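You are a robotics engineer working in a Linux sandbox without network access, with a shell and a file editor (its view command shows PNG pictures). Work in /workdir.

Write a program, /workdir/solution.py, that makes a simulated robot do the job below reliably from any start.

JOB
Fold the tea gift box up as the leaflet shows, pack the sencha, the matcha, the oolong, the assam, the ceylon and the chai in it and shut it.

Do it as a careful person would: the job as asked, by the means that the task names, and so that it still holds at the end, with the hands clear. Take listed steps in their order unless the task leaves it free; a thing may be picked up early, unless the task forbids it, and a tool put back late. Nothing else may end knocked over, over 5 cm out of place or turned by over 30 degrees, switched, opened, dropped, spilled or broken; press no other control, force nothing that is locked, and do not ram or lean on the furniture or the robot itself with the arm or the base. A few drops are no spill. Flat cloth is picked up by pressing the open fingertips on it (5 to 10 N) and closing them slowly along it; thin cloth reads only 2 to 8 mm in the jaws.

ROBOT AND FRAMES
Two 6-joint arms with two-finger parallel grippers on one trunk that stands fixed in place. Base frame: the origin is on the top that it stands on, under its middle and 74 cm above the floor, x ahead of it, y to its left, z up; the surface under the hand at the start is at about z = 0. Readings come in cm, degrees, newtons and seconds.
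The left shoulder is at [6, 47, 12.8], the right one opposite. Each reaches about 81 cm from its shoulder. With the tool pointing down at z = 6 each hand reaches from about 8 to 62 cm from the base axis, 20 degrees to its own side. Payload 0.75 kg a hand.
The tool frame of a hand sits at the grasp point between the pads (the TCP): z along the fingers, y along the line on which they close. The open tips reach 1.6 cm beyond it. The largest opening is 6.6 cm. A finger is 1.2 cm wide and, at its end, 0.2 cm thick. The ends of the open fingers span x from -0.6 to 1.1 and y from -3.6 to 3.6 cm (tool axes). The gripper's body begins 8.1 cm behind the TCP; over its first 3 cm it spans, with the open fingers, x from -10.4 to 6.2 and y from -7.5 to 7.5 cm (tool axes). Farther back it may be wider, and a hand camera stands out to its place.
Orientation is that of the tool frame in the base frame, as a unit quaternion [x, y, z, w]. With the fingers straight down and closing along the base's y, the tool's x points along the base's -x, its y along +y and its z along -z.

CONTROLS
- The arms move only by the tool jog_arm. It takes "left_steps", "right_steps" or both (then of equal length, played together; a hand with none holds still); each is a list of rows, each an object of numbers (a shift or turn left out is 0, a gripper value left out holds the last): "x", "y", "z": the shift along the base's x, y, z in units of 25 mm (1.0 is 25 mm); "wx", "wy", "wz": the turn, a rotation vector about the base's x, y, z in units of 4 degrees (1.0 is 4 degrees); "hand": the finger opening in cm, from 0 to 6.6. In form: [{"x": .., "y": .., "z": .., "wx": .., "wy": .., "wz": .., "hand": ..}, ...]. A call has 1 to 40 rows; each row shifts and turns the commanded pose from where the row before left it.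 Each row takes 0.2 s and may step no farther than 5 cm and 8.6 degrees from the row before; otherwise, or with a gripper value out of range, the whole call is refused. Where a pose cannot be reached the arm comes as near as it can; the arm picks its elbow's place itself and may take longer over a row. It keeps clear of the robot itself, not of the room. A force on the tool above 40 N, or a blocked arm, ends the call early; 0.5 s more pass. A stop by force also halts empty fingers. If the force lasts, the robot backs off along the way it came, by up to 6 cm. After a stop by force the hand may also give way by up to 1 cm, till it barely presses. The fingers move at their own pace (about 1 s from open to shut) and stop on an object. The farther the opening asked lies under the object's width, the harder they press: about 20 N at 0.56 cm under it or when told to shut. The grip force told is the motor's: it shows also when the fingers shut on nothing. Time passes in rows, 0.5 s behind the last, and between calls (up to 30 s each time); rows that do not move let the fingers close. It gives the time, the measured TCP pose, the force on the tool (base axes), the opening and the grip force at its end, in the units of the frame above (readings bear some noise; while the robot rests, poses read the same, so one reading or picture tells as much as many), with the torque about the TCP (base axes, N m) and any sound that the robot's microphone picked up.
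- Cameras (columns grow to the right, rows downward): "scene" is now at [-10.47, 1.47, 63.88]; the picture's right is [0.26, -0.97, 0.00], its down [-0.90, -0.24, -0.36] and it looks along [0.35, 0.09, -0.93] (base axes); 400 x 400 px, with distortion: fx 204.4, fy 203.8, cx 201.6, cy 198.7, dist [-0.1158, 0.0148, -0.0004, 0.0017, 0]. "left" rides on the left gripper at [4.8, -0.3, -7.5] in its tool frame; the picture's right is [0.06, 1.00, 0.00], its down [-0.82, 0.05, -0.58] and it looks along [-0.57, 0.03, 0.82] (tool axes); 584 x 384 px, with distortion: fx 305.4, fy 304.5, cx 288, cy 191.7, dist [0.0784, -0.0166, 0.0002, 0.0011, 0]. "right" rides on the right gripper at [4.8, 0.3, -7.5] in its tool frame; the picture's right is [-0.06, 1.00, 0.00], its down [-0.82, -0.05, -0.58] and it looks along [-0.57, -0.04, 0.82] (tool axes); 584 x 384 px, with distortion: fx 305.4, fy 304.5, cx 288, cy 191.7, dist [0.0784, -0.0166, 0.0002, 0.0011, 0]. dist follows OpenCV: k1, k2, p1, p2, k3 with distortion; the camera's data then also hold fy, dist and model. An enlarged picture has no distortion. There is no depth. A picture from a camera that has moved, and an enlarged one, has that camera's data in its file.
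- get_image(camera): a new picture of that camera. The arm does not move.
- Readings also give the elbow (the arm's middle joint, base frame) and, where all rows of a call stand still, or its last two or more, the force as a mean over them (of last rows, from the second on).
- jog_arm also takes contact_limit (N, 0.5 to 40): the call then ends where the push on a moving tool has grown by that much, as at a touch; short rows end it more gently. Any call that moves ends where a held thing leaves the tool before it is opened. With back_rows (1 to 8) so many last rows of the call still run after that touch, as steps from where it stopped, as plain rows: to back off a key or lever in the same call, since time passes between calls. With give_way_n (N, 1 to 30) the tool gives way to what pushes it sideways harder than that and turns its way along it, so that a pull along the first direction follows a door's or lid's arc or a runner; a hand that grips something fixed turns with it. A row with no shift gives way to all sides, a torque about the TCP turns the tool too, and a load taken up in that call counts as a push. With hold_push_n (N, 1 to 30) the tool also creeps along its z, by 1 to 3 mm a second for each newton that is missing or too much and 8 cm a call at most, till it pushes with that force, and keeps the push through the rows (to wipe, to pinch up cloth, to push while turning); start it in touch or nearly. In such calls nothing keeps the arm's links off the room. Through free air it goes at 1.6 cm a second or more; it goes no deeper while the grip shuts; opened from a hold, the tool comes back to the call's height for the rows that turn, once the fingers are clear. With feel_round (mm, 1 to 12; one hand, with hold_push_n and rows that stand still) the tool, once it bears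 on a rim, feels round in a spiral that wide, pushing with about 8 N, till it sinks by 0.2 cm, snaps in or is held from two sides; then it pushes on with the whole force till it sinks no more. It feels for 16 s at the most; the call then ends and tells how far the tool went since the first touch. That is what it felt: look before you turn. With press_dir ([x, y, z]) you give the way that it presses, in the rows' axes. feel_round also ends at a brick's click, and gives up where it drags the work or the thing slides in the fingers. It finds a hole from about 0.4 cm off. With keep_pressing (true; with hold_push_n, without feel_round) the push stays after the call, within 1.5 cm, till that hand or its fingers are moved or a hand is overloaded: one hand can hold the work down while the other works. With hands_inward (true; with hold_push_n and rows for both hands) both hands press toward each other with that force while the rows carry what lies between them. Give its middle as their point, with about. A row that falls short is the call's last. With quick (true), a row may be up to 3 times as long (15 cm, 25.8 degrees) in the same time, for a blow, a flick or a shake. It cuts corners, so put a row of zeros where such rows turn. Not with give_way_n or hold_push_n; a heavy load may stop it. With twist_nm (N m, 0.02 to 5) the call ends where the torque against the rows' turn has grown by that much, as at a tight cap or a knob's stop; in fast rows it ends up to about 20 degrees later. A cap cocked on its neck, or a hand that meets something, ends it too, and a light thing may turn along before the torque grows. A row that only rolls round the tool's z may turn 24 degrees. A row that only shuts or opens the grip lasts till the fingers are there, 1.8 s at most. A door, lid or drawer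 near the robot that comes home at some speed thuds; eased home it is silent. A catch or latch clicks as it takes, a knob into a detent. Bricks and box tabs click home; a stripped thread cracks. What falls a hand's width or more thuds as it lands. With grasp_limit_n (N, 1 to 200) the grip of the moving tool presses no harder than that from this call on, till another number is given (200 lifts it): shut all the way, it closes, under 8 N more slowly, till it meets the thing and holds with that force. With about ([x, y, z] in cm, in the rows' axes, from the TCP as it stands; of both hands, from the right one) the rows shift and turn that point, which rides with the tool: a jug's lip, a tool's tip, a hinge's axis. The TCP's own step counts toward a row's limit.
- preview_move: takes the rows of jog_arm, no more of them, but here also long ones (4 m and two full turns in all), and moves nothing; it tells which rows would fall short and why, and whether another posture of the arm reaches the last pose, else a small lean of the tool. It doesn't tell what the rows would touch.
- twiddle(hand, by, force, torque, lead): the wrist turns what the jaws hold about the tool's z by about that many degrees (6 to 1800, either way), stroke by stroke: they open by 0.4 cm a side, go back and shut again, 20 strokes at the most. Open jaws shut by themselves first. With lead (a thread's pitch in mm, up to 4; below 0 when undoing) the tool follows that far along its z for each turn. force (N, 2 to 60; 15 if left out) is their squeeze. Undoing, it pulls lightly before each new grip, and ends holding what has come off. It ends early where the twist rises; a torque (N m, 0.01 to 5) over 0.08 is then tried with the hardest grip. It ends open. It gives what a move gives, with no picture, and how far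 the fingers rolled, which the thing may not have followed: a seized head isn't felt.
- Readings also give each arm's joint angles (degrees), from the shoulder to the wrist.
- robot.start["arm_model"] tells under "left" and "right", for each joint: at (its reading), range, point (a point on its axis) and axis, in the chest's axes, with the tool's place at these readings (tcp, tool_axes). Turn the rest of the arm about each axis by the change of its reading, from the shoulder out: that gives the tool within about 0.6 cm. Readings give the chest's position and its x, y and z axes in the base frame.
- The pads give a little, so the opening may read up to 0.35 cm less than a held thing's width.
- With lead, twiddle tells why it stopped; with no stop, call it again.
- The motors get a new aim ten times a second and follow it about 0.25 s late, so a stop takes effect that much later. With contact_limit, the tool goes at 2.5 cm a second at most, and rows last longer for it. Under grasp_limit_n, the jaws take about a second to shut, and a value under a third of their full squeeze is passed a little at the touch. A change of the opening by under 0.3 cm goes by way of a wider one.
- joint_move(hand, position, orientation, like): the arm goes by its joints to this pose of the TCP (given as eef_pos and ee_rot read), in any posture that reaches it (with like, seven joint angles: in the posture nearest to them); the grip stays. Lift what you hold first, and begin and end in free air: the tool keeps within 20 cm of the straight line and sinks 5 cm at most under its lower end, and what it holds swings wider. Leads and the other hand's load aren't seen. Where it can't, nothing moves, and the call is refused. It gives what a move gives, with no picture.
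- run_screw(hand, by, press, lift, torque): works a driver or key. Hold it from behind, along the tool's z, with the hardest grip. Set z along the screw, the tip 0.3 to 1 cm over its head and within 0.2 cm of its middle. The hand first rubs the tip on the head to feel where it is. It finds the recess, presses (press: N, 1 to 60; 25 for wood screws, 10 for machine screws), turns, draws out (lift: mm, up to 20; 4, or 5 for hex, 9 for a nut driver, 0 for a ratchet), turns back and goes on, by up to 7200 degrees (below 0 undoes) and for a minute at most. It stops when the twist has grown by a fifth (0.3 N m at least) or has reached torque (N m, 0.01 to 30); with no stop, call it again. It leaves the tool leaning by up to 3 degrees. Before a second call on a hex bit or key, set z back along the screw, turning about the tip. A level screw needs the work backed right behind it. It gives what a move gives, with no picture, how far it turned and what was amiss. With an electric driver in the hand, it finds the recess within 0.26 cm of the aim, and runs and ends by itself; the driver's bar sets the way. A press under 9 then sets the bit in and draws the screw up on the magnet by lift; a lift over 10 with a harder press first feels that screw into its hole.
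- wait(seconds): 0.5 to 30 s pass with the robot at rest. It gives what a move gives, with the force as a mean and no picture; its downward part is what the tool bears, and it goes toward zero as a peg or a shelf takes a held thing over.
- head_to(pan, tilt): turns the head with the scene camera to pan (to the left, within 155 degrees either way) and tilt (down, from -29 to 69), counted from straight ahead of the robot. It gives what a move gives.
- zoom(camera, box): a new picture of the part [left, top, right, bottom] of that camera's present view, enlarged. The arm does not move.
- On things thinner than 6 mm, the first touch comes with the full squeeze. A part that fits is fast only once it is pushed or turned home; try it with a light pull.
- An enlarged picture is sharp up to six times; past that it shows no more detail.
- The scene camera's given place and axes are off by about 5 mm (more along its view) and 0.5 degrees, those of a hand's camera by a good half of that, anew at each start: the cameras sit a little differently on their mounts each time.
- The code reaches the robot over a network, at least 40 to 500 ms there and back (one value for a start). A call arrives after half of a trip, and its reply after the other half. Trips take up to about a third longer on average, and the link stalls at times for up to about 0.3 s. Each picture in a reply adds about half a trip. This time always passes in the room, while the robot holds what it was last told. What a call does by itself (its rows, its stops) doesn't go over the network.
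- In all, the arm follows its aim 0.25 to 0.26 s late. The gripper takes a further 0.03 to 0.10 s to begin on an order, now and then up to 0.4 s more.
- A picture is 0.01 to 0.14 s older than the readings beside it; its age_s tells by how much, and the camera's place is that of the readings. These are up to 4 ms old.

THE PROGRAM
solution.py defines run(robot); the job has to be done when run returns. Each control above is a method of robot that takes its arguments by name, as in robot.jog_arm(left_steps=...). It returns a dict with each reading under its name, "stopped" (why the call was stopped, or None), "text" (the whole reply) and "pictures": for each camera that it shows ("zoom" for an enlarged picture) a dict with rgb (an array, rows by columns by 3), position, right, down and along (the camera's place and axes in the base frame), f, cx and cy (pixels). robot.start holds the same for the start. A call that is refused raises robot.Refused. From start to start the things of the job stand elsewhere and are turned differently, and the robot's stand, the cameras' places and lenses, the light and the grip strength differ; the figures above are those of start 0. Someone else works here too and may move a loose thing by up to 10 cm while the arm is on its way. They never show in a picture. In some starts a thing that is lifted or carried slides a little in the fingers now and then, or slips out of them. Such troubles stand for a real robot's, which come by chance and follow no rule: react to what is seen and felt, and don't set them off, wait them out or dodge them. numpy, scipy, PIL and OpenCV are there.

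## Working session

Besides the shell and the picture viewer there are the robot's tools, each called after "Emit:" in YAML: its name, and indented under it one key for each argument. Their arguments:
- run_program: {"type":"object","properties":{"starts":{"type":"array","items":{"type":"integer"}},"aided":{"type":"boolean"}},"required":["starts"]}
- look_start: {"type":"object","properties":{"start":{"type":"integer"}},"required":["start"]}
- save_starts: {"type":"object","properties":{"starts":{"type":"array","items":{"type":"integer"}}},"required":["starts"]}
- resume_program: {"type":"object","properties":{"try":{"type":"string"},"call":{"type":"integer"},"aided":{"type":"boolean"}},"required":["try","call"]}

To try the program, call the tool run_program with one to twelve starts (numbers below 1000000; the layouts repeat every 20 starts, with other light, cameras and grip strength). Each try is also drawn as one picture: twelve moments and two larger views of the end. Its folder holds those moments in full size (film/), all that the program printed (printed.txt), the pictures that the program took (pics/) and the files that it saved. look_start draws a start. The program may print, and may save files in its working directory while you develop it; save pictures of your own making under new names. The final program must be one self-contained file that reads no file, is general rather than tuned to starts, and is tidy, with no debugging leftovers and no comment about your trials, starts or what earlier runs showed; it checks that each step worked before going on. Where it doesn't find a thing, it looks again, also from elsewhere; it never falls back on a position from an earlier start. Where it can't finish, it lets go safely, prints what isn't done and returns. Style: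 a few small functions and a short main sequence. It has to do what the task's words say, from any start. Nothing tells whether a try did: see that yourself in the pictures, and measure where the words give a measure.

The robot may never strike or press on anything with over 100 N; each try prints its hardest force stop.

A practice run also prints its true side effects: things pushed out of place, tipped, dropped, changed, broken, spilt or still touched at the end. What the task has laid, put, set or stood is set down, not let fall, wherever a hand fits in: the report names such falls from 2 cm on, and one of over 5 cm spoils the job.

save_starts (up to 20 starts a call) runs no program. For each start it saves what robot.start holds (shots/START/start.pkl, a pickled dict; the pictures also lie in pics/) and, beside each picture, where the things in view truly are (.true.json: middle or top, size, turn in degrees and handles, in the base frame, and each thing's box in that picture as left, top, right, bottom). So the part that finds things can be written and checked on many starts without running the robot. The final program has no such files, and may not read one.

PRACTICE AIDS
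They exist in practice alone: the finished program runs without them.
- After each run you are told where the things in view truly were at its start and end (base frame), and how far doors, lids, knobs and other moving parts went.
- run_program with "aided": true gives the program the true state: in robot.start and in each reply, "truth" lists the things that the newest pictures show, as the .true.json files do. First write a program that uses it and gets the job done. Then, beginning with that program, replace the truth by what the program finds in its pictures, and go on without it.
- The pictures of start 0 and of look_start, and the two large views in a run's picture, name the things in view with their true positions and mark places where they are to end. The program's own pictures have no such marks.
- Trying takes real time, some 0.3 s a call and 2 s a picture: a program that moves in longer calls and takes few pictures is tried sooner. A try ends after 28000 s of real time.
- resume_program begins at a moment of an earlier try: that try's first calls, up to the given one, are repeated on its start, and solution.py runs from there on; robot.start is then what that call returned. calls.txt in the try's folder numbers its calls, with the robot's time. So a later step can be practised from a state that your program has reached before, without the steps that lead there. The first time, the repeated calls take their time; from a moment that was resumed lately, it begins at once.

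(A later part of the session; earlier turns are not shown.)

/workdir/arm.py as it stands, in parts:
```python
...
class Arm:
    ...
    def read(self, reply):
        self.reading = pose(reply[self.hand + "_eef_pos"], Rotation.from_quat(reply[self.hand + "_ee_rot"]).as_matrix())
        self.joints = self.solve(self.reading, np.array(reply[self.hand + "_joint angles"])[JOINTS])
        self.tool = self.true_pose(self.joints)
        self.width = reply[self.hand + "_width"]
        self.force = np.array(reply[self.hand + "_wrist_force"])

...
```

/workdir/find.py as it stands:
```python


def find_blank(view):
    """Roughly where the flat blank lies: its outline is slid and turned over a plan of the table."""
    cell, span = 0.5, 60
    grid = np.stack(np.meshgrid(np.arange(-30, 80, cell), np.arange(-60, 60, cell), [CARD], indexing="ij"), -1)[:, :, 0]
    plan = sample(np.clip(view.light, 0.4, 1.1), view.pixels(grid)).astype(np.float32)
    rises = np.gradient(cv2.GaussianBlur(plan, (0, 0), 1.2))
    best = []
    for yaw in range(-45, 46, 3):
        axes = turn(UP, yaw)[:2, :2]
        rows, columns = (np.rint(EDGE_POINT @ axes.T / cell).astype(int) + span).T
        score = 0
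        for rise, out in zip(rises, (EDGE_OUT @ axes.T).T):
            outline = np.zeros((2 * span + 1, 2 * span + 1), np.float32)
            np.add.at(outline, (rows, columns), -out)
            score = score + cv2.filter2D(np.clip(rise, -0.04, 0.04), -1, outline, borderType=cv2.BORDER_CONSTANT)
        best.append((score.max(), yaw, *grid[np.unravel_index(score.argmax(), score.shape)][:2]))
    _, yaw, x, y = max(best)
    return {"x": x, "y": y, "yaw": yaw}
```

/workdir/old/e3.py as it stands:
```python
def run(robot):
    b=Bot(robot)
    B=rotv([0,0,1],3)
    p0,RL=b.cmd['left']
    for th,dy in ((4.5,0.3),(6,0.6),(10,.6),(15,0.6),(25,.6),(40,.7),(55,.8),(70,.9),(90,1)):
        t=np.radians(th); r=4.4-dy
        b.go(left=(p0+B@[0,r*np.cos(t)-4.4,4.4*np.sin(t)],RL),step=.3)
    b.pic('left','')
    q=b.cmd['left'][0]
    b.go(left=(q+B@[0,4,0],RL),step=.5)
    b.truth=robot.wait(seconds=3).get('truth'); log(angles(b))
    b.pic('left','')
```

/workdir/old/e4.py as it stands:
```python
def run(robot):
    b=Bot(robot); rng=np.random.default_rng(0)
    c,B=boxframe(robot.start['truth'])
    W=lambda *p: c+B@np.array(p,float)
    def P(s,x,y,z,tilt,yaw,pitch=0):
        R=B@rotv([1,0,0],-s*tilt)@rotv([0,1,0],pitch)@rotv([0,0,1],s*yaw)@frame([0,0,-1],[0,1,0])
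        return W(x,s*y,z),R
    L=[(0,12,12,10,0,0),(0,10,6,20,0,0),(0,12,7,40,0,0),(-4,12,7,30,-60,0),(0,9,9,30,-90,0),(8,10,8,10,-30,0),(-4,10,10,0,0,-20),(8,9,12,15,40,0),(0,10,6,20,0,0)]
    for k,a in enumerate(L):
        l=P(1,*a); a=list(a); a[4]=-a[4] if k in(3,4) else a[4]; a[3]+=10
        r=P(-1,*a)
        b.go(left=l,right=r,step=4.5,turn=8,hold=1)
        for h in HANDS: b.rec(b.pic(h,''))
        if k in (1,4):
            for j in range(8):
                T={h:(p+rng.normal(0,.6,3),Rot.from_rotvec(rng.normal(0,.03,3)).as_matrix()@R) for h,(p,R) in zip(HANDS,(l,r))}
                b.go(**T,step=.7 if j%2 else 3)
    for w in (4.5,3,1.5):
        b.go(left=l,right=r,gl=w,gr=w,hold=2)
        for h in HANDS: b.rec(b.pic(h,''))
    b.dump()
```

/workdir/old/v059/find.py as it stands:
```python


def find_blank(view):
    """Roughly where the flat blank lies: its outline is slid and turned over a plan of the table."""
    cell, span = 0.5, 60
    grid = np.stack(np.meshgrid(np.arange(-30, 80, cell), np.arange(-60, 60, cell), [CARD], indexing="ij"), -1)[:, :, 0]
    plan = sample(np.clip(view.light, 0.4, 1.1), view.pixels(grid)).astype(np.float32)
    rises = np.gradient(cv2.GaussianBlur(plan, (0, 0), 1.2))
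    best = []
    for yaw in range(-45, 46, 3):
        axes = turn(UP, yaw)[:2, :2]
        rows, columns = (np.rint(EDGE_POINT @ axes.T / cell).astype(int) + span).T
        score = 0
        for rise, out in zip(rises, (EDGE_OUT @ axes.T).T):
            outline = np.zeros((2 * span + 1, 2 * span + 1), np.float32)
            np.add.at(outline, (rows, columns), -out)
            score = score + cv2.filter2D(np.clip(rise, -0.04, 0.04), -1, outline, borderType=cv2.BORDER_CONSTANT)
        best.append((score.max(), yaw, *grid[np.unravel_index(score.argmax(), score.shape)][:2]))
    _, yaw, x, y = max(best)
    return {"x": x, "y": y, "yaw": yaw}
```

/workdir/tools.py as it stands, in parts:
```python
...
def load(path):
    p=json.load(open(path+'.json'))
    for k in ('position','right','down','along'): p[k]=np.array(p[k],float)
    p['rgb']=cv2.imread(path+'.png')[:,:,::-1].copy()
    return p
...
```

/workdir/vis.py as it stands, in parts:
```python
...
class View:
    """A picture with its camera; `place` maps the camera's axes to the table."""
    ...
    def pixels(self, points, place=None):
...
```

```bash
cd /workdir && cat job.py
```

```text
# ---------------------------------------------------------------- folding

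OTHER = {"left": "right", "right": "left"}
FORK = 3.2  # the jaws' opening when one finger goes under the card


def arc(start, end, gap=10):
    return np.linspace(start, end, int(np.ceil(abs(end - start) / gap)) + 1)


def bent(st, panel, angle):
    """Notes where a panel springs back to from this angle."""
    st.box[panel] = 0.62 * (angle - 15)


def get_ready(st):
    """Finds the blank, and learns from it how the cameras and the arms truly stand."""
    st.box.update(find_blank(st.overview))
    st.move({hand: [Leg(st.finger(hand, st.spot(hand, -3, 18, 14), 10, 15))] for hand in SIDE}, free=True)
    loose, spread = {"x": 0.7, "y": 0.7, "yaw": 2.0}, np.diag([0.01, 0.01, 0.8, 0.01, 0.01, 0.01]) ** 2
    st.box, st.scene_shift, _, _ = fit_box(st.box_view(), st.box, loose, spread)
    st.flat = st.frame()
    for x, y, z, tilt, swing, twist in ((-6, 11, 10, 10, 15, 15), (-4, 11, 6, 15, 40, 75), (-3, 11, 5, 35, 30, 20)):
        st.move({hand: [Leg(st.finger(hand, st.spot(hand, x, y, z), tilt, swing, twist))] for hand in SIDE}, free=True)
        for hand in SIDE:
            st.calibrate(hand)


def aside(st, hand):
    """The way of a hand to its waiting place beside the box."""
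    return st.over(hand, st.finger(hand, st.spot(hand, 2, 18, 10), 15, 30))


def hold_down(st, hand, x, y, ways=None, force=20, tilt=25):
    """Pins the card to the table with the shut fingers, while the other hand goes its way."""
    arm = st.arms[hand]
    down = st.finger(hand, st.spot(hand, x, y, CARD), tilt, 35, -12)
    way = st.over(hand, pose(1.2 * UP) @ down, width=0) + [Leg(down, step=0.6), Leg(down, -0.55 * force * UP)]
    st.move({hand: way, **(ways or {})})
    missing = force - arm.force[2]
    if missing > 4:
        st.move({hand: [Leg(down, arm.push - 0.6 * missing * UP)]})


def fork(st, hand, point, tilt=45, swing=32):
    """The pose of a leaning hand with its lower fingertip at the point."""
    return st.finger(hand, point, tilt, swing, offset=np.copysign(FORK / 2, tilt))


def grip_pose(st, hand, panel, spot, inward, twist=45, **angles):
    """The pose of a hand whose fingers point `inward` over a panel's edge and end at the spot (both in the flat blank).

    Of its two ways round, it is the one nearer to that twist."""
    frame = st.frame(panel, **angles)
    jaws = turn(UP, st.box["yaw"] - SIDE[hand] * twist)[:, 1]
    return hand_pose(carry(frame, (*spot, CARD / 2)), frame[:3, :3] @ (*inward, 0), frame[:3, 2] * np.sign(frame[:3, 2] @ jaws))


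def pinch(st, hand, grip, ways=None, opening=3.6):
    way = st.over(hand, pose(-4 * grip[:3, 2]) @ grip, width=opening) + [Leg(grip, step=1.2)]
    st.move({hand: way, **(ways or {})}, free=True)
    st.move({hand: [Leg(grip, width=0)] * 3})


def pinch_side(st, hand, ways=None, x=0):
    pinch(st, hand, grip_pose(st, hand, f"{hand} side", (x, SIDE[hand] * 10.5), (-0.1 * x, -SIDE[hand])), ways)


def bending(st, hand, panel, stages):
    """The way of a hand that holds a panel and takes it through these stages, each a set of creases' angles."""
    held = np.linalg.inv(st.frame(panel)) @ st.arms[hand].goal
    return [Leg(st.frame(panel, **angles) @ held, step=1) for angles in stages]


def let_go(st, hand, at=None, back=4.5):
    at = st.arms[hand].goal if at is None else at
    return [Leg(at, width=2.6)] * 3 + [Leg(pose(-back * at[:3, 2]) @ at, step=2)]


def swung(st, hand, point, axis, angle):
    """The way of a hand that swings what it holds about a line, given in the box's axes."""
    line = carry(st.frame(), point), st.frame()[:3, :3] @ axis
    return [Leg(turn_about(*line, a) @ st.arms[hand].goal, step=1.5) for a in arc(0, angle, 6)]


def slip_under(st, hand, under, lift, width=FORK):
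    """The other hand lifts the card along the way `lift`, and lowers it again once this finger is under it."""
    other = OTHER[hand]
    before = pose(-4 * under[:3, 2] * (1, 1, 0.4)) @ under
    st.move({other: lift, hand: st.over(hand, before, 7, width)})
    st.settle(hand, 0.25)
    st.move({hand: [Leg(under, step=0.8)]})
    st.move({other: lift[::-1]})


def lift_ear(st, hand):
    """Bends a back ear off the table by the friction of a fingertip that pushes on its edge."""
    s, side, ear = SIDE[hand], f"{hand} side", f"{hand} back ear"
    edge, out = np.array([10.5, s * 11.86, 0]), unit([1, s * 1.85, 0])

    def at(point):
        return st.finger(hand, point, 20, 28.4, offset=OPEN / 2)

    floor = st.frame()
    hold_down(st, OTHER[hand], 3.5, 2.6, {hand: st.over(hand, at(carry(floor, edge + 0.5 * out + UP)), width=OPEN)}, 27)
    st.calibrate(hand)
    st.move({hand: [Leg(at(carry(floor, edge + 0.45 * out + 0.05 * UP)), step=0.3),
                    Leg(at(carry(floor, edge - 0.1 * out)), -floor[:3, :3] @ out * 8, 0.3)]})
    touch = carry(np.linalg.inv(floor), st.arms[hand].tip(s * OPEN / 2))
    frames = [st.frame(ear, **{side: a, ear: b}) for a, b in ((0, 0), (6, 16), (7, 30), (7, 42))]
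    st.move({hand: [Leg(at(carry(f, touch + 0.2 * UP) - 0.2 * UP), -23 * f[:3, :3] @ out, 0.25) for f in frames]})
    st.move({hand: [Leg(pose(floor[:3, :3] @ out * 1.5) @ st.arms[hand].goal, step=0.5),
                    Leg(fork(st, hand, st.spot(hand, 11.8, 13.8, 1.5), swing=45), width=FORK)]}, free=True)
    st.box[ear] = 15
    st.look([ear])


def fold_over(st, hand, panel, spot, most, swing=32, tilts=(45, 25, 20), first=None):
    """The finger at this spot under a panel presses it over that far; it springs back by a good third.

    With `first` (an x and a swing) the finger starts elsewhere, and slides to the spot once the panel is up."""
    way = []
    for angle in arc(max(12, st.box[panel] - 5), most):
        x, swing_now = (np.interp(angle, (50, 85), ends) for ends in zip(first or (spot[0], swing), (spot[0], swing)))
        point = carry(st.frame(panel, **{panel: angle}), (x, SIDE[hand] * spot[1], -0.25))
        way.append(Leg(fork(st, hand, point, np.interp(angle, (45, 100, 160), tilts), swing_now), step=0.7, width=FORK))
    end = way[-1].pose
    st.move({hand: way + way[-1:] * 8 + [Leg(pose(-end[:3, 2] * (7, 7, 4.8)) @ end, step=1.2)]})
    bent(st, panel, most)


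def wedge_side(st, hand):
    """Slides a fingertip under the raised ear to the side's corner, and bends the side up from there."""
    st.calibrate(hand)
    path = ((10.9, 12.9, 0.1), (9.4, 11.6, 0.05), (5.8, 11.5, 0.1))
    st.move({hand: [Leg(fork(st, hand, st.spot(hand, *point), swing=45), step=0.5) for point in path]})
    fold_over(st, hand, f"{hand} side", (1.5, 11.45), 95, first=(5.3, 45))
    st.look([f"{hand} side", f"{hand} back ear"])


def shift_box(st, hand, y, yaw, back=1.4):
    """Slides the box by the side that the hand holds to that y and yaw, with its flap that far back from where it lay."""
    def drawn_back(frame):
        flap = carry(np.linalg.inv(st.flat) @ frame, [(27, 6, 0), (27, -6, 0)])[:, 0].max()
        return pose((27 - back - flap, 0, 0)) @ frame

    held = np.linalg.inv(st.frame()) @ st.arms[hand].goal
    frames = [drawn_back(st.frame(y=st.box["y"] + t * (y - st.box["y"]), yaw=st.box["yaw"] + t * (yaw - st.box["yaw"])))
              for t in (0, 0.5, 1)]
    st.move({hand: [Leg(frame @ held, step=1.2) for frame in frames]})
    st.box.update(x=frames[-1][0, 3], y=y, yaw=yaw)
    st.look(moved=0.7)


def slide_box(st, hand, **place):
    """Slides the box to that place by what the hand holds of it."""
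    st.move({hand: bending(st, hand, "floor", [place])})
    st.box.update(place)


def seesaw(st, hand):
    """Pins a flat side to the table while the other hand swings the floor up, so that it stands up a little after."""
    other = OTHER[hand]
    hold_down(st, hand, 0, 9.8, tilt=37)
    way = swung(st, other, (0, SIDE[hand] * 8.15, CARD / 2), (SIDE[other], 0, 0), 46)
    st.move({other: way + way[-1:] * 6})
    st.move({hand: [Leg(pose(UP * 1.2) @ st.arms[hand].goal), Leg(fork(st, hand, st.spot(hand, 4.5, 15, 3.5)), width=FORK)]})
    st.move({other: way[::-1]})
    bent(st, f"{hand} side", 45)
    st.look([f"{hand} side"], moved=0.7)


def fold_side(st, hand, most=162):
    side = f"{hand} side"
    st.look([side])
    _, y, z = carry(np.linalg.inv(st.frame()) @ st.frame(side), (0, SIDE[hand] * 12.5, 0))
    y, z = abs(y), max(z - 1.1, 0.55)
    st.move({hand: [Leg(fork(st, hand, st.spot(hand, 1, y + 1.8, z + up)), step=1.5) for up in (2, 0)]}, free=True)
    st.settle(hand, 0.2)
    st.move({hand: [Leg(fork(st, hand, st.spot(hand, 1, y - 0.4, z)), step=0.7)]})
    fold_over(st, hand, side, (1, 11.55), most)
    st.look([side])


def straighten_ear(st, hand):
    ear, side = f"{hand} back ear", f"{hand} side"
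    pinch(st, hand, grip_pose(st, hand, ear, (9.2, SIDE[hand] * 10.7), (0, -SIDE[hand]), 0))
    way = bending(st, hand, ear, [{side: a, ear: b} for a, b in ((70, 5), (86, 0), (86, -22), (86, -22), (86, -22), (86, -22), (70, 0))])
    st.move({hand: way + let_go(st, hand, way[-1].pose)})
    st.box[ear] = 0


def fold_ear(st, hand, end, most=150):
    """Pinches an ear from above and twists it in, well past the square."""
    ear, side, ahead = f"{hand} {end} ear", f"{hand} side", 1 if end == "back" else -1
    st.move({OTHER[hand]: aside(st, OTHER[hand])})
    st.move({hand: st.over(hand, st.finger(hand, st.spot(hand, 8 * ahead, 8.3, 7.5), -10 * ahead, 90, 90 - 89 * ahead))}, free=True)
    hold_down(st, OTHER[hand], 14.7 + 0.7 * ahead, 4)
    st.look([side])
    st.box[side] = min(st.box[side] + 8, 88)
    pinch(st, hand, grip_pose(st, hand, ear, (ahead * 9.2, SIDE[hand] * 10.7), (0.17 * ahead, -SIDE[hand]), 90 - 90 * ahead))
    way = bending(st, hand, ear, [{side: 88, ear: a} for a in (*arc(st.box[ear], most, 14), *[most] * 8, *arc(most, 92, 14))])
    st.move({hand: way + let_go(st, hand, way[-1].pose)})
    bent(st, ear, most)
    st.look([ear, side])


def raise_front(st):
    """Raises the front wall, and creases the rim above it by a twist of the pinched inner wall."""
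    pinch_side(st, "right", {"left": aside(st, "left")})
    lift = [Leg(pose(st.frame()[:3, :3] @ (0, z ** 2 / 30, z)) @ st.arms["right"].goal, step=1.2) for z in (0, 1.2, 2.4, 3.6)]
    slip_under(st, "left", fork(st, "left", st.spot("left", -15.2, 2.5, 0.4), -45, 90), lift)
    st.move({"right": let_go(st, "right")})
    hold_down(st, "right", 8.5, 4)
    way = []
    for angle in arc(10, 90):
        point = carry(st.frame("front", front=angle), (np.interp(angle, (60, 90), (-14.8, -13)), 4.2, -0.1))
        way.append(Leg(fork(st, "left", point, np.interp(angle, (45, 90), (-45, -8)), 90), step=0.8))
    st.move({"left": way})
    grips = [grip_pose(st, "left", "rim", (-11.1, 4.2), (1, 0), 90, front=a, rim=b)
             for a, b in ((88, 0), (75, 15), (60, 35), (45, 55), (30, 80), (45, 50))]
    st.move({"left": [Leg(pose(st.frame()[:3, 0] * 1.2) @ grips[0], step=0.8), Leg(grips[0], step=0.4, width=0)] + [Leg(grips[0])] * 3})
    way = [Leg(grip, step=0.6) for grip in grips]
    st.move({"left": way[:-1] + way[-2:-1] * 8 + way[-1:] + let_go(st, "left", grips[-1], 7.5)})
    st.box.update(front=43, rim=37)
    st.look(["front", "rim"])


def astride(st, front, roll, height=None):
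    """The left hand with one fingertip on the inner wall as it rolls over, the other at that height on the front wall."""
    frame = np.linalg.inv(st.frame()) @ st.frame("inner", front=front, rim=min(roll, 96), inner=max(roll - 96, 0))
    inner = carry(frame, (-15.35, 0, -0.1))
    outer = inner - (3.4, 0, 2.8) if height is None else np.array([-6.8, 0, height])
    (x, _, z), (dx, _, dz) = outer, inner - outer
    tip, width = st.spot("left", x, 4.4, z), np.hypot(dx, dz)
    lean = turn_about(tip, st.frame()[:3, 0], np.interp(roll, (80, 150), (0, -20)))
    at = lean @ st.finger("left", tip, -np.degrees(np.arctan2(dz, dx)), 90, offset=-width / 2)
    return Leg(at, -UP * 4 * np.sin(np.radians(roll)), 0.5, width - 0.4 * roll / 180 * (height is not None))


def roll_front(st):
    """One finger rolls the inner wall over the ears while the other backs the front wall; then the jaws close on both."""
    arm = st.arms["left"]
    st.clicks = 0
    pinch_side(st, "right", {"left": aside(st, "left")}, 3.5)
    st.move({"right": bending(st, "right", "right side", [{"right side": 90}])})
    st.box["right side"] = 90
    st.look(["front", "rim"])
    front, roll = st.box["front"], st.box["rim"]
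    start = astride(st, front - 10, roll - 15)
    stages = [(front, roll), (65, 48), (85, 55)]
    stages += [(90, *stage) for stage in ((75, 4.0), (90, 3.7), (105, 3.3), (120, 2.7), (135, 2.1), (150, 1.5))]
    st.move({"left": st.over("left", start.pose, 9, start.width) + [astride(st, *stage) for stage in stages]})
    for _ in range(3):
        shut = astride(st, 90, 180, 1.1).pose
        shut = pose(UP * (arm.tip()[2] + 0.15 - carry(shut, TIP)[2])) @ shut
        st.move({"left": [Leg(shut, step=0.3, width=0)] + [Leg(shut)] * 5})
        if arm.width < 1.15:
            return st.move({"right": let_go(st, "right")})
        st.move({"left": [astride(st, 90, 140, 1.9)] * 3 + [astride(st, 90, 150, 1.5)]})
    raise Failure("the inner wall doesn't come down")


def lock_front(st):
    """The right hand presses on the rim while the left loosens and renews its grip, till the tabs click home."""
    shut = st.arms["left"].goal
    for force in (16, 20, 24):
        if st.clicks < 2:
            press = st.finger("right", st.spot("right", -6.1, 4.5, 4.7), 35, 38)
            st.move({"right": [Leg(pose(1.5 * UP) @ press, step=2, width=0)]}, free=True)
            st.settle("right")
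            st.move({"right": [Leg(press, -force * UP, 0.5)]})
            st.move({"left": [Leg(shut, width=1.3)] * 4 + [Leg(shut, width=0)] * 4})
            st.move({"right": [Leg(pose(2 * UP) @ press)]})
    if not st.clicks:
        raise Failure("the tabs don't click home")
    st.move({"left": let_go(st, "left"), "right": aside(st, "right")})
    st.box.update({name: 90 for name in NAMES if name in ("front", "rim", "inner") or name.endswith(("side", "front ear"))})
    st.look()


def behind(at, frame, depth):
    """Sets the shut fingers against the back of a panel whose edge they pass by that depth."""
    hull = [(x + slope * d, y * (0.2 + 0.42 * d), TIP[2] - d)
            for x, slope in ((-0.1, -0.32), (0.88, 0.17)) for y in (1, -1) for d in (0, depth)]
    return pose(-carry(np.linalg.inv(frame) @ at, hull)[:, 2].max() * frame[:3, 2]) @ at


def sweep_ear(st, hand):
    """Pushes a back ear round till it lies against its side; it springs back to the square."""
    ear = f"{hand} back ear"
    frames = [st.frame(ear, **{ear: angle}) for angle in arc(-50, 176, 12)]
    way = [Leg(behind(st.finger(hand, carry(f, (9.4, SIDE[hand] * 10.6, 0)), 12, 30), f, 1.8), step=0.9) for f in frames]
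    hold_down(st, OTHER[hand], 0, 3, {hand: st.over(hand, pose(3 * UP) @ way[0].pose, width=0)})
    st.settle(hand, 0.2)
    st.move({hand: way + way[-1:] * 8 + way[:-5:-1] + [Leg(pose(4.5 * UP) @ way[-4].pose, step=1.5)]})
    bent(st, ear, 170)
    st.move({OTHER[hand]: aside(st, OTHER[hand]), hand: aside(st, hand)})
    st.look([ear])


def pinch_front(st, hand, ways=None, lean=20):
    inward = -np.tan(np.radians(lean)), -SIDE[hand]
    pinch(st, hand, grip_pose(st, hand, f"{hand} front ear", (-9.6, SIDE[hand] * 10.8), inward, 90), ways)


def pushing_lid(st, edge, stages):
    """The way of the right hand as it pushes the lid from behind near that edge; a stage gives its two creases' angles."""
    way = []
    for back, lid in stages:
        frame = st.frame("lid", back=back, lid=lid)
        at = st.finger("right", carry(frame, (17.5, 1.7 - edge, 0)), np.interp(back + lid, (70, 160), (50, 25)), 22)
        way.append(Leg(behind(at, frame, 2.4), frame[:3, 2] * np.interp(back, (20, 90), (0, 2)), 1.2))
    return way


def raise_back(st):
    """Tips the box to get under the lid, and raises the back wall by it."""
    pinch_front(st, "left", {"right": aside(st, "right")})
    way = pushing_lid(st, 11.3, [(back, 0) for back in arc(18, 98)])
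    slip_under(st, "right", way[0].pose, swung(st, "left", (-6.8, 0, 0), (0, -1, 0), 15), 0)
    st.move({"right": way + way[-1:] * 8 + way[:0:-1] + [Leg(pose(st.frame()[:3, 1] * -5) @ way[1].pose)]})
    bent(st, "back", 80)
    slide_box(st, "left", x=13.4, y=10, yaw=-5)
    st.move({"left": let_go(st, "left") + aside(st, "left")[2:]})
    st.look(["back", "lid"], moved=0.7)


def fold_flap(st):
    """Twists the flap up while laying the lid down, and presses it over on the lid."""
    hold_down(st, "right", 1, 2.6)
    pinch(st, "left", grip_pose(st, "left", "flap", (25.3, 4), (-1, -0.4), 90))
    stages = [{"back": t * st.box["back"], "lid": 0, "flap": 100 * (1 - t)} for t in np.linspace(1, 0, 8)]
    st.move({"left": bending(st, "left", "flap", stages)})
    st.box.update(stages[-1])
    hold_down(st, "right", 12.6, 6.2, tilt=35)
    fold_over(st, "left", "flap", (26, 4), 175, 90, (5, 5, 20))
    st.move({hand: aside(st, hand) for hand in SIDE})
    st.box["back"] = 14
    st.look(["back", "flap"], moved=0.7)


def fold_wing(st, hand):
    """A finger goes under the wing; the other hand pins the lid, and the wing is pressed over on it."""
    wing = f"{hand} wing"
    outside, under = (fork(st, hand, st.spot(hand, 16.8, y, 0.5)) for y in (12.8, 10.4))
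    st.move({hand: st.over(hand, outside, width=FORK)}, free=True)
    st.settle(hand, 0.2)
    st.move({hand: [Leg(under, step=0.8)]})
    hold_down(st, OTHER[hand], 15, 3)
    rest, st.box["back"] = st.box["back"], 0
    fold_over(st, hand, wing, (16.8, 10.35), 168)
    st.move({hand: aside(st, hand) for hand in SIDE})
    st.box["back"] = rest
    st.look(["back", wing], moved=0.7)


def shut(st):
    """The right hand pushes the lid over. The left pins the front wall at first, then tucks the flap in."""
    def on_flap(lid, flap, depth):
        frame = st.frame("flap", back=90, lid=lid, flap=flap)
        return Leg(behind(st.finger("left", carry(frame, (23.4 + depth, 2, 0)), 48, -80, 10), frame, 0), step=0.6)

    way = pushing_lid(st, 7.7, [(back, 0) for back in arc(18, 90)] + [(90, lid) for lid in arc(10, 52)])
    pin = st.finger("left", st.spot("left", -6.0, 3.5, 5.13), 42, -80, 10)
    st.move({"left": st.over("left", pose(1.2 * UP) @ pin, width=0),
             "right": st.over("right", pose(-4 * st.frame()[:3, 1] + 0.5 * UP) @ way[0].pose, width=0)}, free=True)
    st.settle("left")
    st.move({"left": [Leg(pin, step=0.6), Leg(pin, -9 * UP)]})
    st.move({"right": way})
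    st.move({"left": [Leg(pose(-4 * pin[:3, 2]) @ pin, step=1.5), on_flap(62, 50, 2.4)]}, free=True)
    st.move({"right": pushing_lid(st, 7.7, [(90, 60)])})
    st.box.update(back=90, lid=60)
    st.look(["lid", "flap"])
    st.move({"left": [on_flap(60, flap, 2.3) for flap in arc(60, 128)]})
    st.look(["lid", "flap"])
    lids = arc(63, 78, 3)
    st.move({"left": [on_flap(lid, 132, np.interp(lid, (63, 78), (2.3, 1.7))) for lid in lids],
             "right": pushing_lid(st, 7.7, [(90, lid) for lid in lids])})
    st.look(["lid", "flap"])
    st.move({"right": pushing_lid(st, 7.7, [(90, 82)])})
    st.move({"left": [Leg(pose(-4 * pin[:3, 2]) @ st.arms["left"].goal, step=1)]})
    home = pushing_lid(st, 7.7, [(90, 90)])[0]
    st.move({"right": [home._replace(step=0.3)] + [home._replace(push=-8 * UP)] * 10})
    st.box.update(back=90, lid=90, flap=90)
    st.look(["back", "lid"])
    st.move({"right": [Leg(pose(4 * UP) @ home.pose, step=0.5)]})
    st.move({hand: aside(st, hand) for hand in SIDE})
    st.look(["back", "lid"])
    st.robot.wait(seconds=10)
    st.look(["back", "lid"])


def fold_sides(st):
    lift_ear(st, "left")
    wedge_side(st, "left")
    straighten_ear(st, "left")
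    fold_side(st, "left")
    pinch_side(st, "left", {"right": aside(st, "right")})
    shift_box(st, "left", 15.5, -15, 1.7)
    seesaw(st, "right")
    shift_box(st, "left", 15.5, -15)
    st.move({"left": let_go(st, "left")})
    hold_down(st, "left", 2, 2.6)
    fold_side(st, "right")


# ---------------------------------------------------------------- packing

TIN_WIDTH, TIN_HEIGHT = 3.8, 1.9
PLACES = {"sencha": (-1.95, 4.3), "matcha": (-1.95, -4.3), "oolong": (2.35, 4.3),
          "assam": (2.35, -4.3), "ceylon": (-1.95, 0), "chai": (2.35, 0)}


def over_tin(st, hand, foot, twist=45):
    """The pose of the upright hand at a tin that stands on that point."""
    return st.finger(hand, foot + 0.65 * UP, 0, 0, twist)


def pack(st, name):
    foot = find_tin(st, name)
    hand = "left" if foot[1] > 5 else "right"
    arm, grip = st.arms[hand], over_tin(st, hand, foot)
    st.move({hand: st.over(hand, pose(3 * UP) @ grip, 8, 5.6), OTHER[hand]: aside(st, OTHER[hand])}, free=True)
    st.hand_view(hand)
    st.move({hand: [Leg(grip, step=1.2)]}, free=True)
    st.move({hand: [Leg(grip, width=0)] * 3})
    place = over_tin(st, hand, carry(st.frame(), (*PLACES[name], CARD)))
    st.move({hand: [Leg(pose(5.4 * UP) @ grip, step=2), Leg(pose(5.2 * UP) @ place, step=3)]}, free=True)
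    st.hand_view(hand)
    st.move({hand: [Leg(pose(0.6 * UP) @ place, step=1.2), Leg(place, -3 * UP, 0.3)]})
    st.move({hand: [Leg(place, width=TIN_WIDTH + 0.5)] * 3 + [Leg(pose(6 * UP) @ place, step=1.5)]})
```

```bash
cd /workdir && cat e2.py && cat fake.py && cat mont.py tools.py
```

```text
def main(st):
    scratch = st.robot.n == 0
    if scratch:
        get_ready(st); fold_sides(st); fold_ear(st,"right","front"); fold_ear(st,"left","front"); raise_front(st)
    else:
        way = []
        for angle in arc(10, 90):
            point = carry(st.frame("front", front=angle), (np.interp(angle, (60, 90), (-14.8, -13)), 4.2, -0.1))
            way.append(Leg(fork(st, "left", point, np.interp(angle, (45, 90), (-45, -8)), 90), step=0.8))
        st.move({"left": way})
        grips = [grip_pose(st, "left", "rim", (-11.1, 4.2), (1, 0), 90, front=a, rim=b)
                 for a, b in ((88, 0), (75, 15), (60, 35), (45, 55), (30, 80), (45, 50))]
        st.move({"left": [Leg(pose(st.frame()[:3, 0] * 1.2) @ grips[0], step=0.8), Leg(grips[0], step=0.4, width=0)] + [Leg(grips[0])] * 3})
        way = [Leg(grip, step=0.6) for grip in grips]
        st.move({"left": way[:-1] + way[-2:-1] * 8 + way[-1:] + let_go(st, "left", grips[-1], 7.5)})
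        st.box.update(front=42, rim=43)
        st.look(["front", "rim"])
    try: roll_front(st); lock_front(st)
    except Failure:
        st.hand_view('left'); st.hand_view('right'); st.look([]); raise
    fine(0)
    if scratch and 'FAKE' not in globals(): return
    sweep_ear(st, "right"); sweep_ear(st, "left")
    raise_back(st); fold_flap(st); fold_wing(st,'right'); fold_wing(st,'left')
    for name in PLACES: pack(st, name)
    fine(3); shut(st)
"""kinematic stand-in for the robot with clearance checks: fake.py START... (uses solution.py)"""
import pickle,numpy as np,sys,os,json,inspect
from scipy.spatial.transform import Rotation
from scipy.spatial import cKDTree
class Refused(Exception): pass
def blk(x,y,z,n=(3,3,3)): return np.stack(np.meshgrid(*[np.linspace(*r,k) for r,k in zip((x,y,z),n)]),-1).reshape(-1,3)
def cloud(w):
    P=[]
    for s in (1,-1):
        for t in np.linspace(0,1,8):
            z=1.56-7.2*t; P.append(blk((-.1-2.3*t,.88+1.2*t),(w/2+.7*t,w/2+.2+3.05*t),(z,z),(2,2,1))*[1,s,1])
        P.append(blk((-1.5,2),(w/2+.7,w/2+4.2),(-6.5,-8.1),(2,2,2))*[1,s,1])
    P+=[blk((-2.5,3.2),(-5.2,5.2),(-8.1,-11),(3,6,2)),blk((-10.4,-3),(-2.2,2.2),(-8.1,-12.5),(4,3,3)),blk((3,6.2),(-2,2),(-7.5,-10),(2,3,2)),blk((-2.8,2.8),(-2.8,2.8),(-12,-21),(2,2,5))]
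    return np.vstack(P)
class Fake:
    Refused=Refused
    def __init__(s,S,n=1):
        s.S=S; s.start=pickle.load(open(f'/workdir/shots/{n}/start.pkl','rb')); T=json.load(open(f'/workdir/shots/{n}/pics/000_scene.true.json'))['things']
        s.box=S.true_state(T); s.tins={t['name']:np.array(t['centre']) for t in T if t['name'] in('sencha','matcha','oolong','assam','ceylon','chai')}
        s.F0=np.linalg.inv(S.panel_frames(s.box)['floor'])
        s.r=dict(s.start); s.r['text']=''; s.r['heard']='click, click'; s.arms={h:S.Arm(h,s.start) for h in S.SIDE}; s.t=0; s.trail=[]; s.warn={}; s.all={}
    def note(s,k,v,lim):
        if v<lim: s.warn[k]=min(v,s.warn.get(k,1e9))
    def set(s,h,T):
        a=s.arms[h]; q=a.solve(T,a.joints); A=a.chain(q)[0]; e=s.S.between(A,T)
        s.note(h+' UNREACHED',-np.abs(e).max(),-.1); s.note(h+' jump',-np.abs(q-a.joints).max(),-22)
        s.note(h+' q5',q[4],18); s.note(h+' limit',np.minimum(q-a.range[:,0],a.range[:,1]-q).min(),8)
        a.aim=T; a.joints=q; s.r[h+'_eef_pos']=list(A[:3,3]); s.r[h+'_ee_rot']=list(Rotation.from_matrix(A[:3,:3]).as_quat()); s.r[h+'_joint angles']=list(np.insert(q,2,0))
    def check(s,goals):
        C={}
        for h in s.arms:
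            T=goals[h]; w=s.r[h+'_width']; L=cloud(w); C[h]=P=s.S.carry(T,L)
            s.note(h+' table',P[(L[:,2]<-1)&(P[:,0]>-3),2].min(initial=9),.6)
            for k,c in s.tins.items():
                if s.t>60 and c[1]>0: c=np.array([c[0],max(c[1],29.5-.25*c[0])])
                s.note(h+' '+k,np.maximum(np.linalg.norm(P[:,:2]-c[:2],axis=1)-1.9,P[:,2]-1.9).min(),.2)
            B=s.S.carry(s.F0,P); m=(np.abs(B[:,1])<21)&(B[:,2]<27); s.note(h+' leaflet',((26.5-B[m,0])*.81+B[m,2]*.59).min(initial=9),1.5)
            t=np.clip(P[:,2]/60,0,1); s.note(h+' pole',(np.hypot(P[:,0]+14*t,P[:,1])-np.where(P[:,2]<3,4.5,2.5)).min(),3.5)
        s.note('hands',cKDTree(C['left']).query(C['right'])[0].min(),2.)
    def reply(s):
        s.r['time_s']=round(s.t,1)
        if s.warn:
            fr=[f for f in inspect.stack() if f.filename.endswith('solution.py') and f.function not in('move','call','<lambda>','settle')]
            key='<'.join(f'{f.function}:{f.lineno}' for f in fr[:2] if f.function not in('main','run'))
            print(' ',key,' '.join(f'{k} {v:.1f};' for k,v in s.warn.items())); s.warn={}
        return dict(s.r)
    def jog_arm(s,left_steps=None,right_steps=None,**k):
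        n=len(left_steps or right_steps); assert n<=40
        for i in range(n):
            for h,rows in (('left',left_steps),('right',right_steps)):
                if not rows: continue
                row=rows[i]; assert len(rows)==n
                v=np.array([row.get(k,0) for k in ('x','y','z','wx','wy','wz')])*[2.5,2.5,2.5,4,4,4]
                assert np.linalg.norm(v[:3])<=5 and np.linalg.norm(v[3:])<=8.6
                a=s.arms[h]; s.set(h,s.S.nudge(v,a.aim[:3,3])@a.aim)
                if 'hand' in row: s.r[h+'_width']=row['hand']
            s.check({h:a.aim for h,a in s.arms.items()})
        s.t+=.2*n+.8
        return s.reply()
    def joint_move(s,hand,position,orientation,**k):
        s.arms[hand].joints=s.arms[hand].solve(s.S.pose(position,Rotation.from_quat(orientation).as_matrix()),s.arms[hand].joints)
        s.set(hand,s.S.pose(position,Rotation.from_quat(orientation).as_matrix())); s.t+=2; return s.reply()
    def zoom(s,**k): s.t+=1.2; return s.reply()|{'pictures':{'zoom':s.start['pictures']['scene']}}
    def get_image(s,**k): s.t+=1.2; return s.reply()
    def __getattr__(s,n): return lambda **k: s.reply()
if __name__=='__main__':
    sys.path.insert(0,'/workdir'); import solution as S
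    os.makedirs('/tmp/f',exist_ok=True); os.chdir('/tmp/f')
    S.fit_box=lambda view,state,loose,spread=None,pivot=None:(state,np.eye(4),(200,200),np.eye(6+len(loose))*1e-3)
    S.STIFFNESS=S.STIFFNESS*1e4; S.LAG=S.LAG*0; init=S.Arm.__init__
    def init2(a,*x): init(a,*x); a.sag=a.sag*0
    S.Arm.__init__=init2; S.STATE=None; S.FAKE=True
    for n in sys.argv[1:] or [1]:
        open('log.txt','w'); print('start',n); f=Fake(S,int(n)); S.find_blank=lambda v:{k:f.box[k] for k in('x','y','yaw')}; S.fake=f; S.run(f); print('time %.0f'%f.t, [l for l in open('log.txt') if 'FAIL' in l])
import sys,cv2,glob,numpy as np
# usage: mont.py RUN cols height name... (numbers or globs)
run=sorted(glob.glob(f'/workdir/runs/{int(sys.argv[1]):03d}_*' if sys.argv[1].isdigit() else '/workdir/runs/'+sys.argv[1]+'*'))[0]
cols=int(sys.argv[2]); H=int(sys.argv[3]); fs=[]
for a in sys.argv[4:]:
    if a.isdigit(): fs+=sorted(glob.glob(f'{run}/pics/{int(a):03d}_*.png'))
    else: fs+=sorted(glob.glob(f'{run}/{a}'))
ims=[]
for f in fs:
    im=cv2.imread(f); im=cv2.resize(im,None,fx=H/im.shape[0],fy=H/im.shape[0],interpolation=cv2.INTER_CUBIC if H>im.shape[0] else cv2.INTER_AREA)
    im=(255*(im/255.)**0.7).astype(np.uint8)
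    cv2.putText(im,f.split('/')[-1][:-4],(4,16),0,0.55,(0,255,255),1); ims.append(im)
rows=[np.hstack(ims[i:i+cols]) for i in range(0,len(ims),cols)]
W=max(r.shape[1] for r in rows)
cv2.imwrite('/tmp/m0.png',np.vstack([np.pad(r,((0,0),(0,W-r.shape[1]),(0,0))) for r in rows]))
print(len(ims),'pics')
import numpy as np, cv2, json
def load(path):
    p=json.load(open(path+'.json'))
    for k in ('position','right','down','along'): p[k]=np.array(p[k],float)
    p['rgb']=cv2.imread(path+'.png')[:,:,::-1].copy()
    return p
def project(p,P):
    d=np.asarray(P,float)-p['position']
    z=d@p['along']; x=d@p['right']/z; y=d@p['down']/z
    if 'dist' in p:
        k1,k2,p1,p2,k3=p['dist']; r2=x*x+y*y
        s=1+k1*r2+k2*r2*r2+k3*r2**3
        x,y=x*s+2*p1*x*y+p2*(r2+2*x*x), y*s+p1*(r2+2*y*y)+2*p2*x*y
    return np.stack([x*p['f']+p['cx'],y*p.get('fy',p['f'])+p['cy']],-1)
def rect(p,c,yaw,xr,yr,z=0.3,s=30):
    # rows: box x from xr[1] down to xr[0]; cols: box y from yr[1] to yr[0]
    X,Y=np.meshgrid(np.arange(xr[1],xr[0],-1/s),np.arange(yr[1],yr[0],-1/s),indexing='ij')
    a=np.radians(yaw)
    P=np.stack([c[0]+X*np.cos(a)-Y*np.sin(a),c[1]+X*np.sin(a)+Y*np.cos(a),np.full_like(X,z)],-1)
    uv=project(p,P).astype(np.float32)
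    return cv2.remap(p['rgb'],uv[...,0],uv[...,1],cv2.INTER_CUBIC)
def grid(im,xr,yr,s=30):
    im=im.copy()
    for x in range(int(np.ceil(xr[0])),int(xr[1])+1):
        r=int(round((xr[1]-x)*s)); cv2.line(im,(0,r),(12,r),(255,0,0),1); cv2.putText(im,str(x),(14,r+4),0,0.4,(255,255,0),1)
        for y in range(int(np.ceil(yr[0])),int(yr[1])+1):
            cv2.circle(im,(int(round((yr[1]-y)*s)),r),1,(255,0,0),-1)
    for y in range(int(np.ceil(yr[0])),int(yr[1])+1):
        c=int(round((yr[1]-y)*s)); cv2.putText(im,str(y),(c-6,12),0,0.4,(255,255,0),1)
    return im
def show(im,name='/tmp/m0.png'): cv2.imwrite(name,im[:,:,::-1])
```

```bash
cd /workdir && cat e3.py e4.py; ls runs | tail -30; nproc; free -g
```

```text
def main(st):
    get_ready(st); st.box.update(x=13.6,y=16,yaw=-15); st.box.update({n:90 for n in NAMES if n in('front','rim','inner') or n.endswith(('side','ear'))})
    st.move({h:aside(st,h) for h in SIDE}); st.robot.t=100
    raise_back(st); fold_flap(st); fold_wing(st,'right'); fold_wing(st,'left')
    for name in PLACES: pack(st, name)
    shut(st)
def main(st):
    raise_back(st); fold_flap(st); fold_wing(st,'right'); fold_wing(st,'left')
    for name in PLACES: pack(st, name)
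    fine(3); shut(st)
039_start17
039_start4
040_start1
040_start17
040_start4
041_start1
042_start1
043_start1
044_start1
044_start17
044_start4
045_start1
045_start17
045_start4
046_start15
046_start4
047_start15
047_start4
048_start15
049_start15
050_start15
051_start15
052_start15
053_start15
054_start15
055_start15
056_start15
057_start15
058_start15
059_start15
2
               total        used        free      shared  buff/cache   available
Mem:               3           0           3           0           0           3
Swap:              0           0           0
```

```bash
cd /workdir && cat > /tmp/t1.py <<'EOF'
import sys,pickle,json,numpy as np,cv2
sys.path.insert(0,'/workdir')
exec(open('base.py').read()+open('vis.py').read()+open('find.py').read())
names=['sencha','matcha','oolong','assam','ceylon','chai']
ims=[]
for n in range(20):
    s=pickle.load(open(f'shots/{n}/start.pkl','rb')); T={t['name']:t for t in json.load(open(f'shots/{n}/pics/000_scene.true.json'))['things']}
    v=View(s['pictures']['scene'])
    print(n,' '.join(f"{k[:2]}({T[k]['centre'][0]:.0f},{T[k]['centre'][1]:.0f})" if k in T else k+'-' for k in names),[k for k in T if k not in names and not k.startswith('tea gift')], 'box %.0f %.0f'%tuple(T['tea gift box']['centre'][:2]))
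    g=np.stack(np.meshgrid(np.arange(45,-8,-.2),np.arange(42,-28,-.2),[1.9],indexing='ij'),-1)[:,:,0]
    p=v.pixels(g).astype(np.float32)
    ims.append(cv2.remap(v.rgb,p[...,0],p[...,1],cv2.INTER_CUBIC))
cv2.imwrite('/tmp/m0.png',np.vstack([np.hstack(ims[i:i+4]) for i in range(0,12,4)])[:,:,::-1])
EOF
python3 /tmp/t1.py
```

```text
0 se(4,29) ma(6,-12) oo(12,31) as(12,-16) ce(23,30) ch(21,-10) ['orange t-shirt'] box 17 12
1 se(6,29) ma(5,-12) oo(15,29) as(11,-14) ce(25,29) ch(21,-15) ['orange t-shirt', 'box leaflet'] box 17 9
2 se(5,26) ma(4,-10) oo(12,27) as(11,-14) ce(24,27) ch(22,-13) [] box 17 5
3 se(2,26) ma(8,-12) oo(15,30) as(14,-12) ce(22,29) ch(23,-12) ['orange t-shirt', 'teal shorts'] box 17 10
4 se(3,31) ma(4,-11) oo(14,30) as(11,-11) ce(22,29) ch(19,-10) ['orange t-shirt', 'box leaflet'] box 17 13
5 se(4,30) ma(6,-16) oo(12,29) as(14,-16) ce(22,29) ch(24,-10) ['orange t-shirt', 'teal shorts'] box 16 8
6 se(3,27) ma(4,-15) oo(12,28) as(12,-12) ce(20,29) ch(24,-11) ['orange t-shirt', 'box leaflet'] box 17 11
7 se(3,28) ma(6,-13) oo(10,30) as(15,-16) ce(24,30) ch(23,-14) ['box leaflet', 'orange t-shirt'] box 17 6
8 se(3,26) ma(4,-12) oo(11,29) as(14,-12) ce(19,30) ch(21,-16) ['orange t-shirt', 'box leaflet'] box 17 6
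9 se(4,28) ma(5,-11) oo(12,29) as(12,-16) ce(20,26) ch(25,-15) ['orange t-shirt', 'box leaflet'] box 16 7
10 se(6,26) ma(2,-12) oo(16,26) as(13,-16) ce(23,29) ch(20,-11) ['orange t-shirt', 'teal shorts'] box 16 8
11 se(7,28) ma(4,-15) oo(14,29) as(13,-16) ce(20,29) ch(22,-16) ['box leaflet'] box 18 4
12 se(6,30) ma(6,-11) oo(15,31) as(14,-10) ce(21,27) ch(22,-12) ['box leaflet'] box 17 8
13 se(5,27) ma(3,-11) oo(12,29) as(11,-16) ce(19,29) ch(24,-15) [] box 16 5
14 se(3,27) ma(3,-10) oo(12,29) as(14,-14) ce(22,30) ch(22,-12) ['orange t-shirt', 'box leaflet'] box 17 10
15 se(7,30) ma(3,-14) oo(13,31) as(14,-16) ce(23,27) ch(23,-12) ['orange t-shirt', 'box leaflet'] box 17 7
16 se(7,28) ma(4,-16) oo(13,26) as(14,-11) ce(22,29) ch(24,-12) ['box leaflet'] box 17 9
17 se(7,30) ma(4,-14) oo(15,31) as(10,-15) ce(22,26) ch(20,-14) ['box leaflet'] box 17 3
18 se(4,28) ma(4,-14) oo(15,27) as(15,-14) ce(21,31) ch(23,-16) ['orange t-shirt', 'teal shorts'] box 16 8
19 se(4,29) ma(4,-10) oo(11,31) as(14,-10) ce(24,30) ch(23,-10) ['orange t-shirt', 'box leaflet'] box 17 12
```

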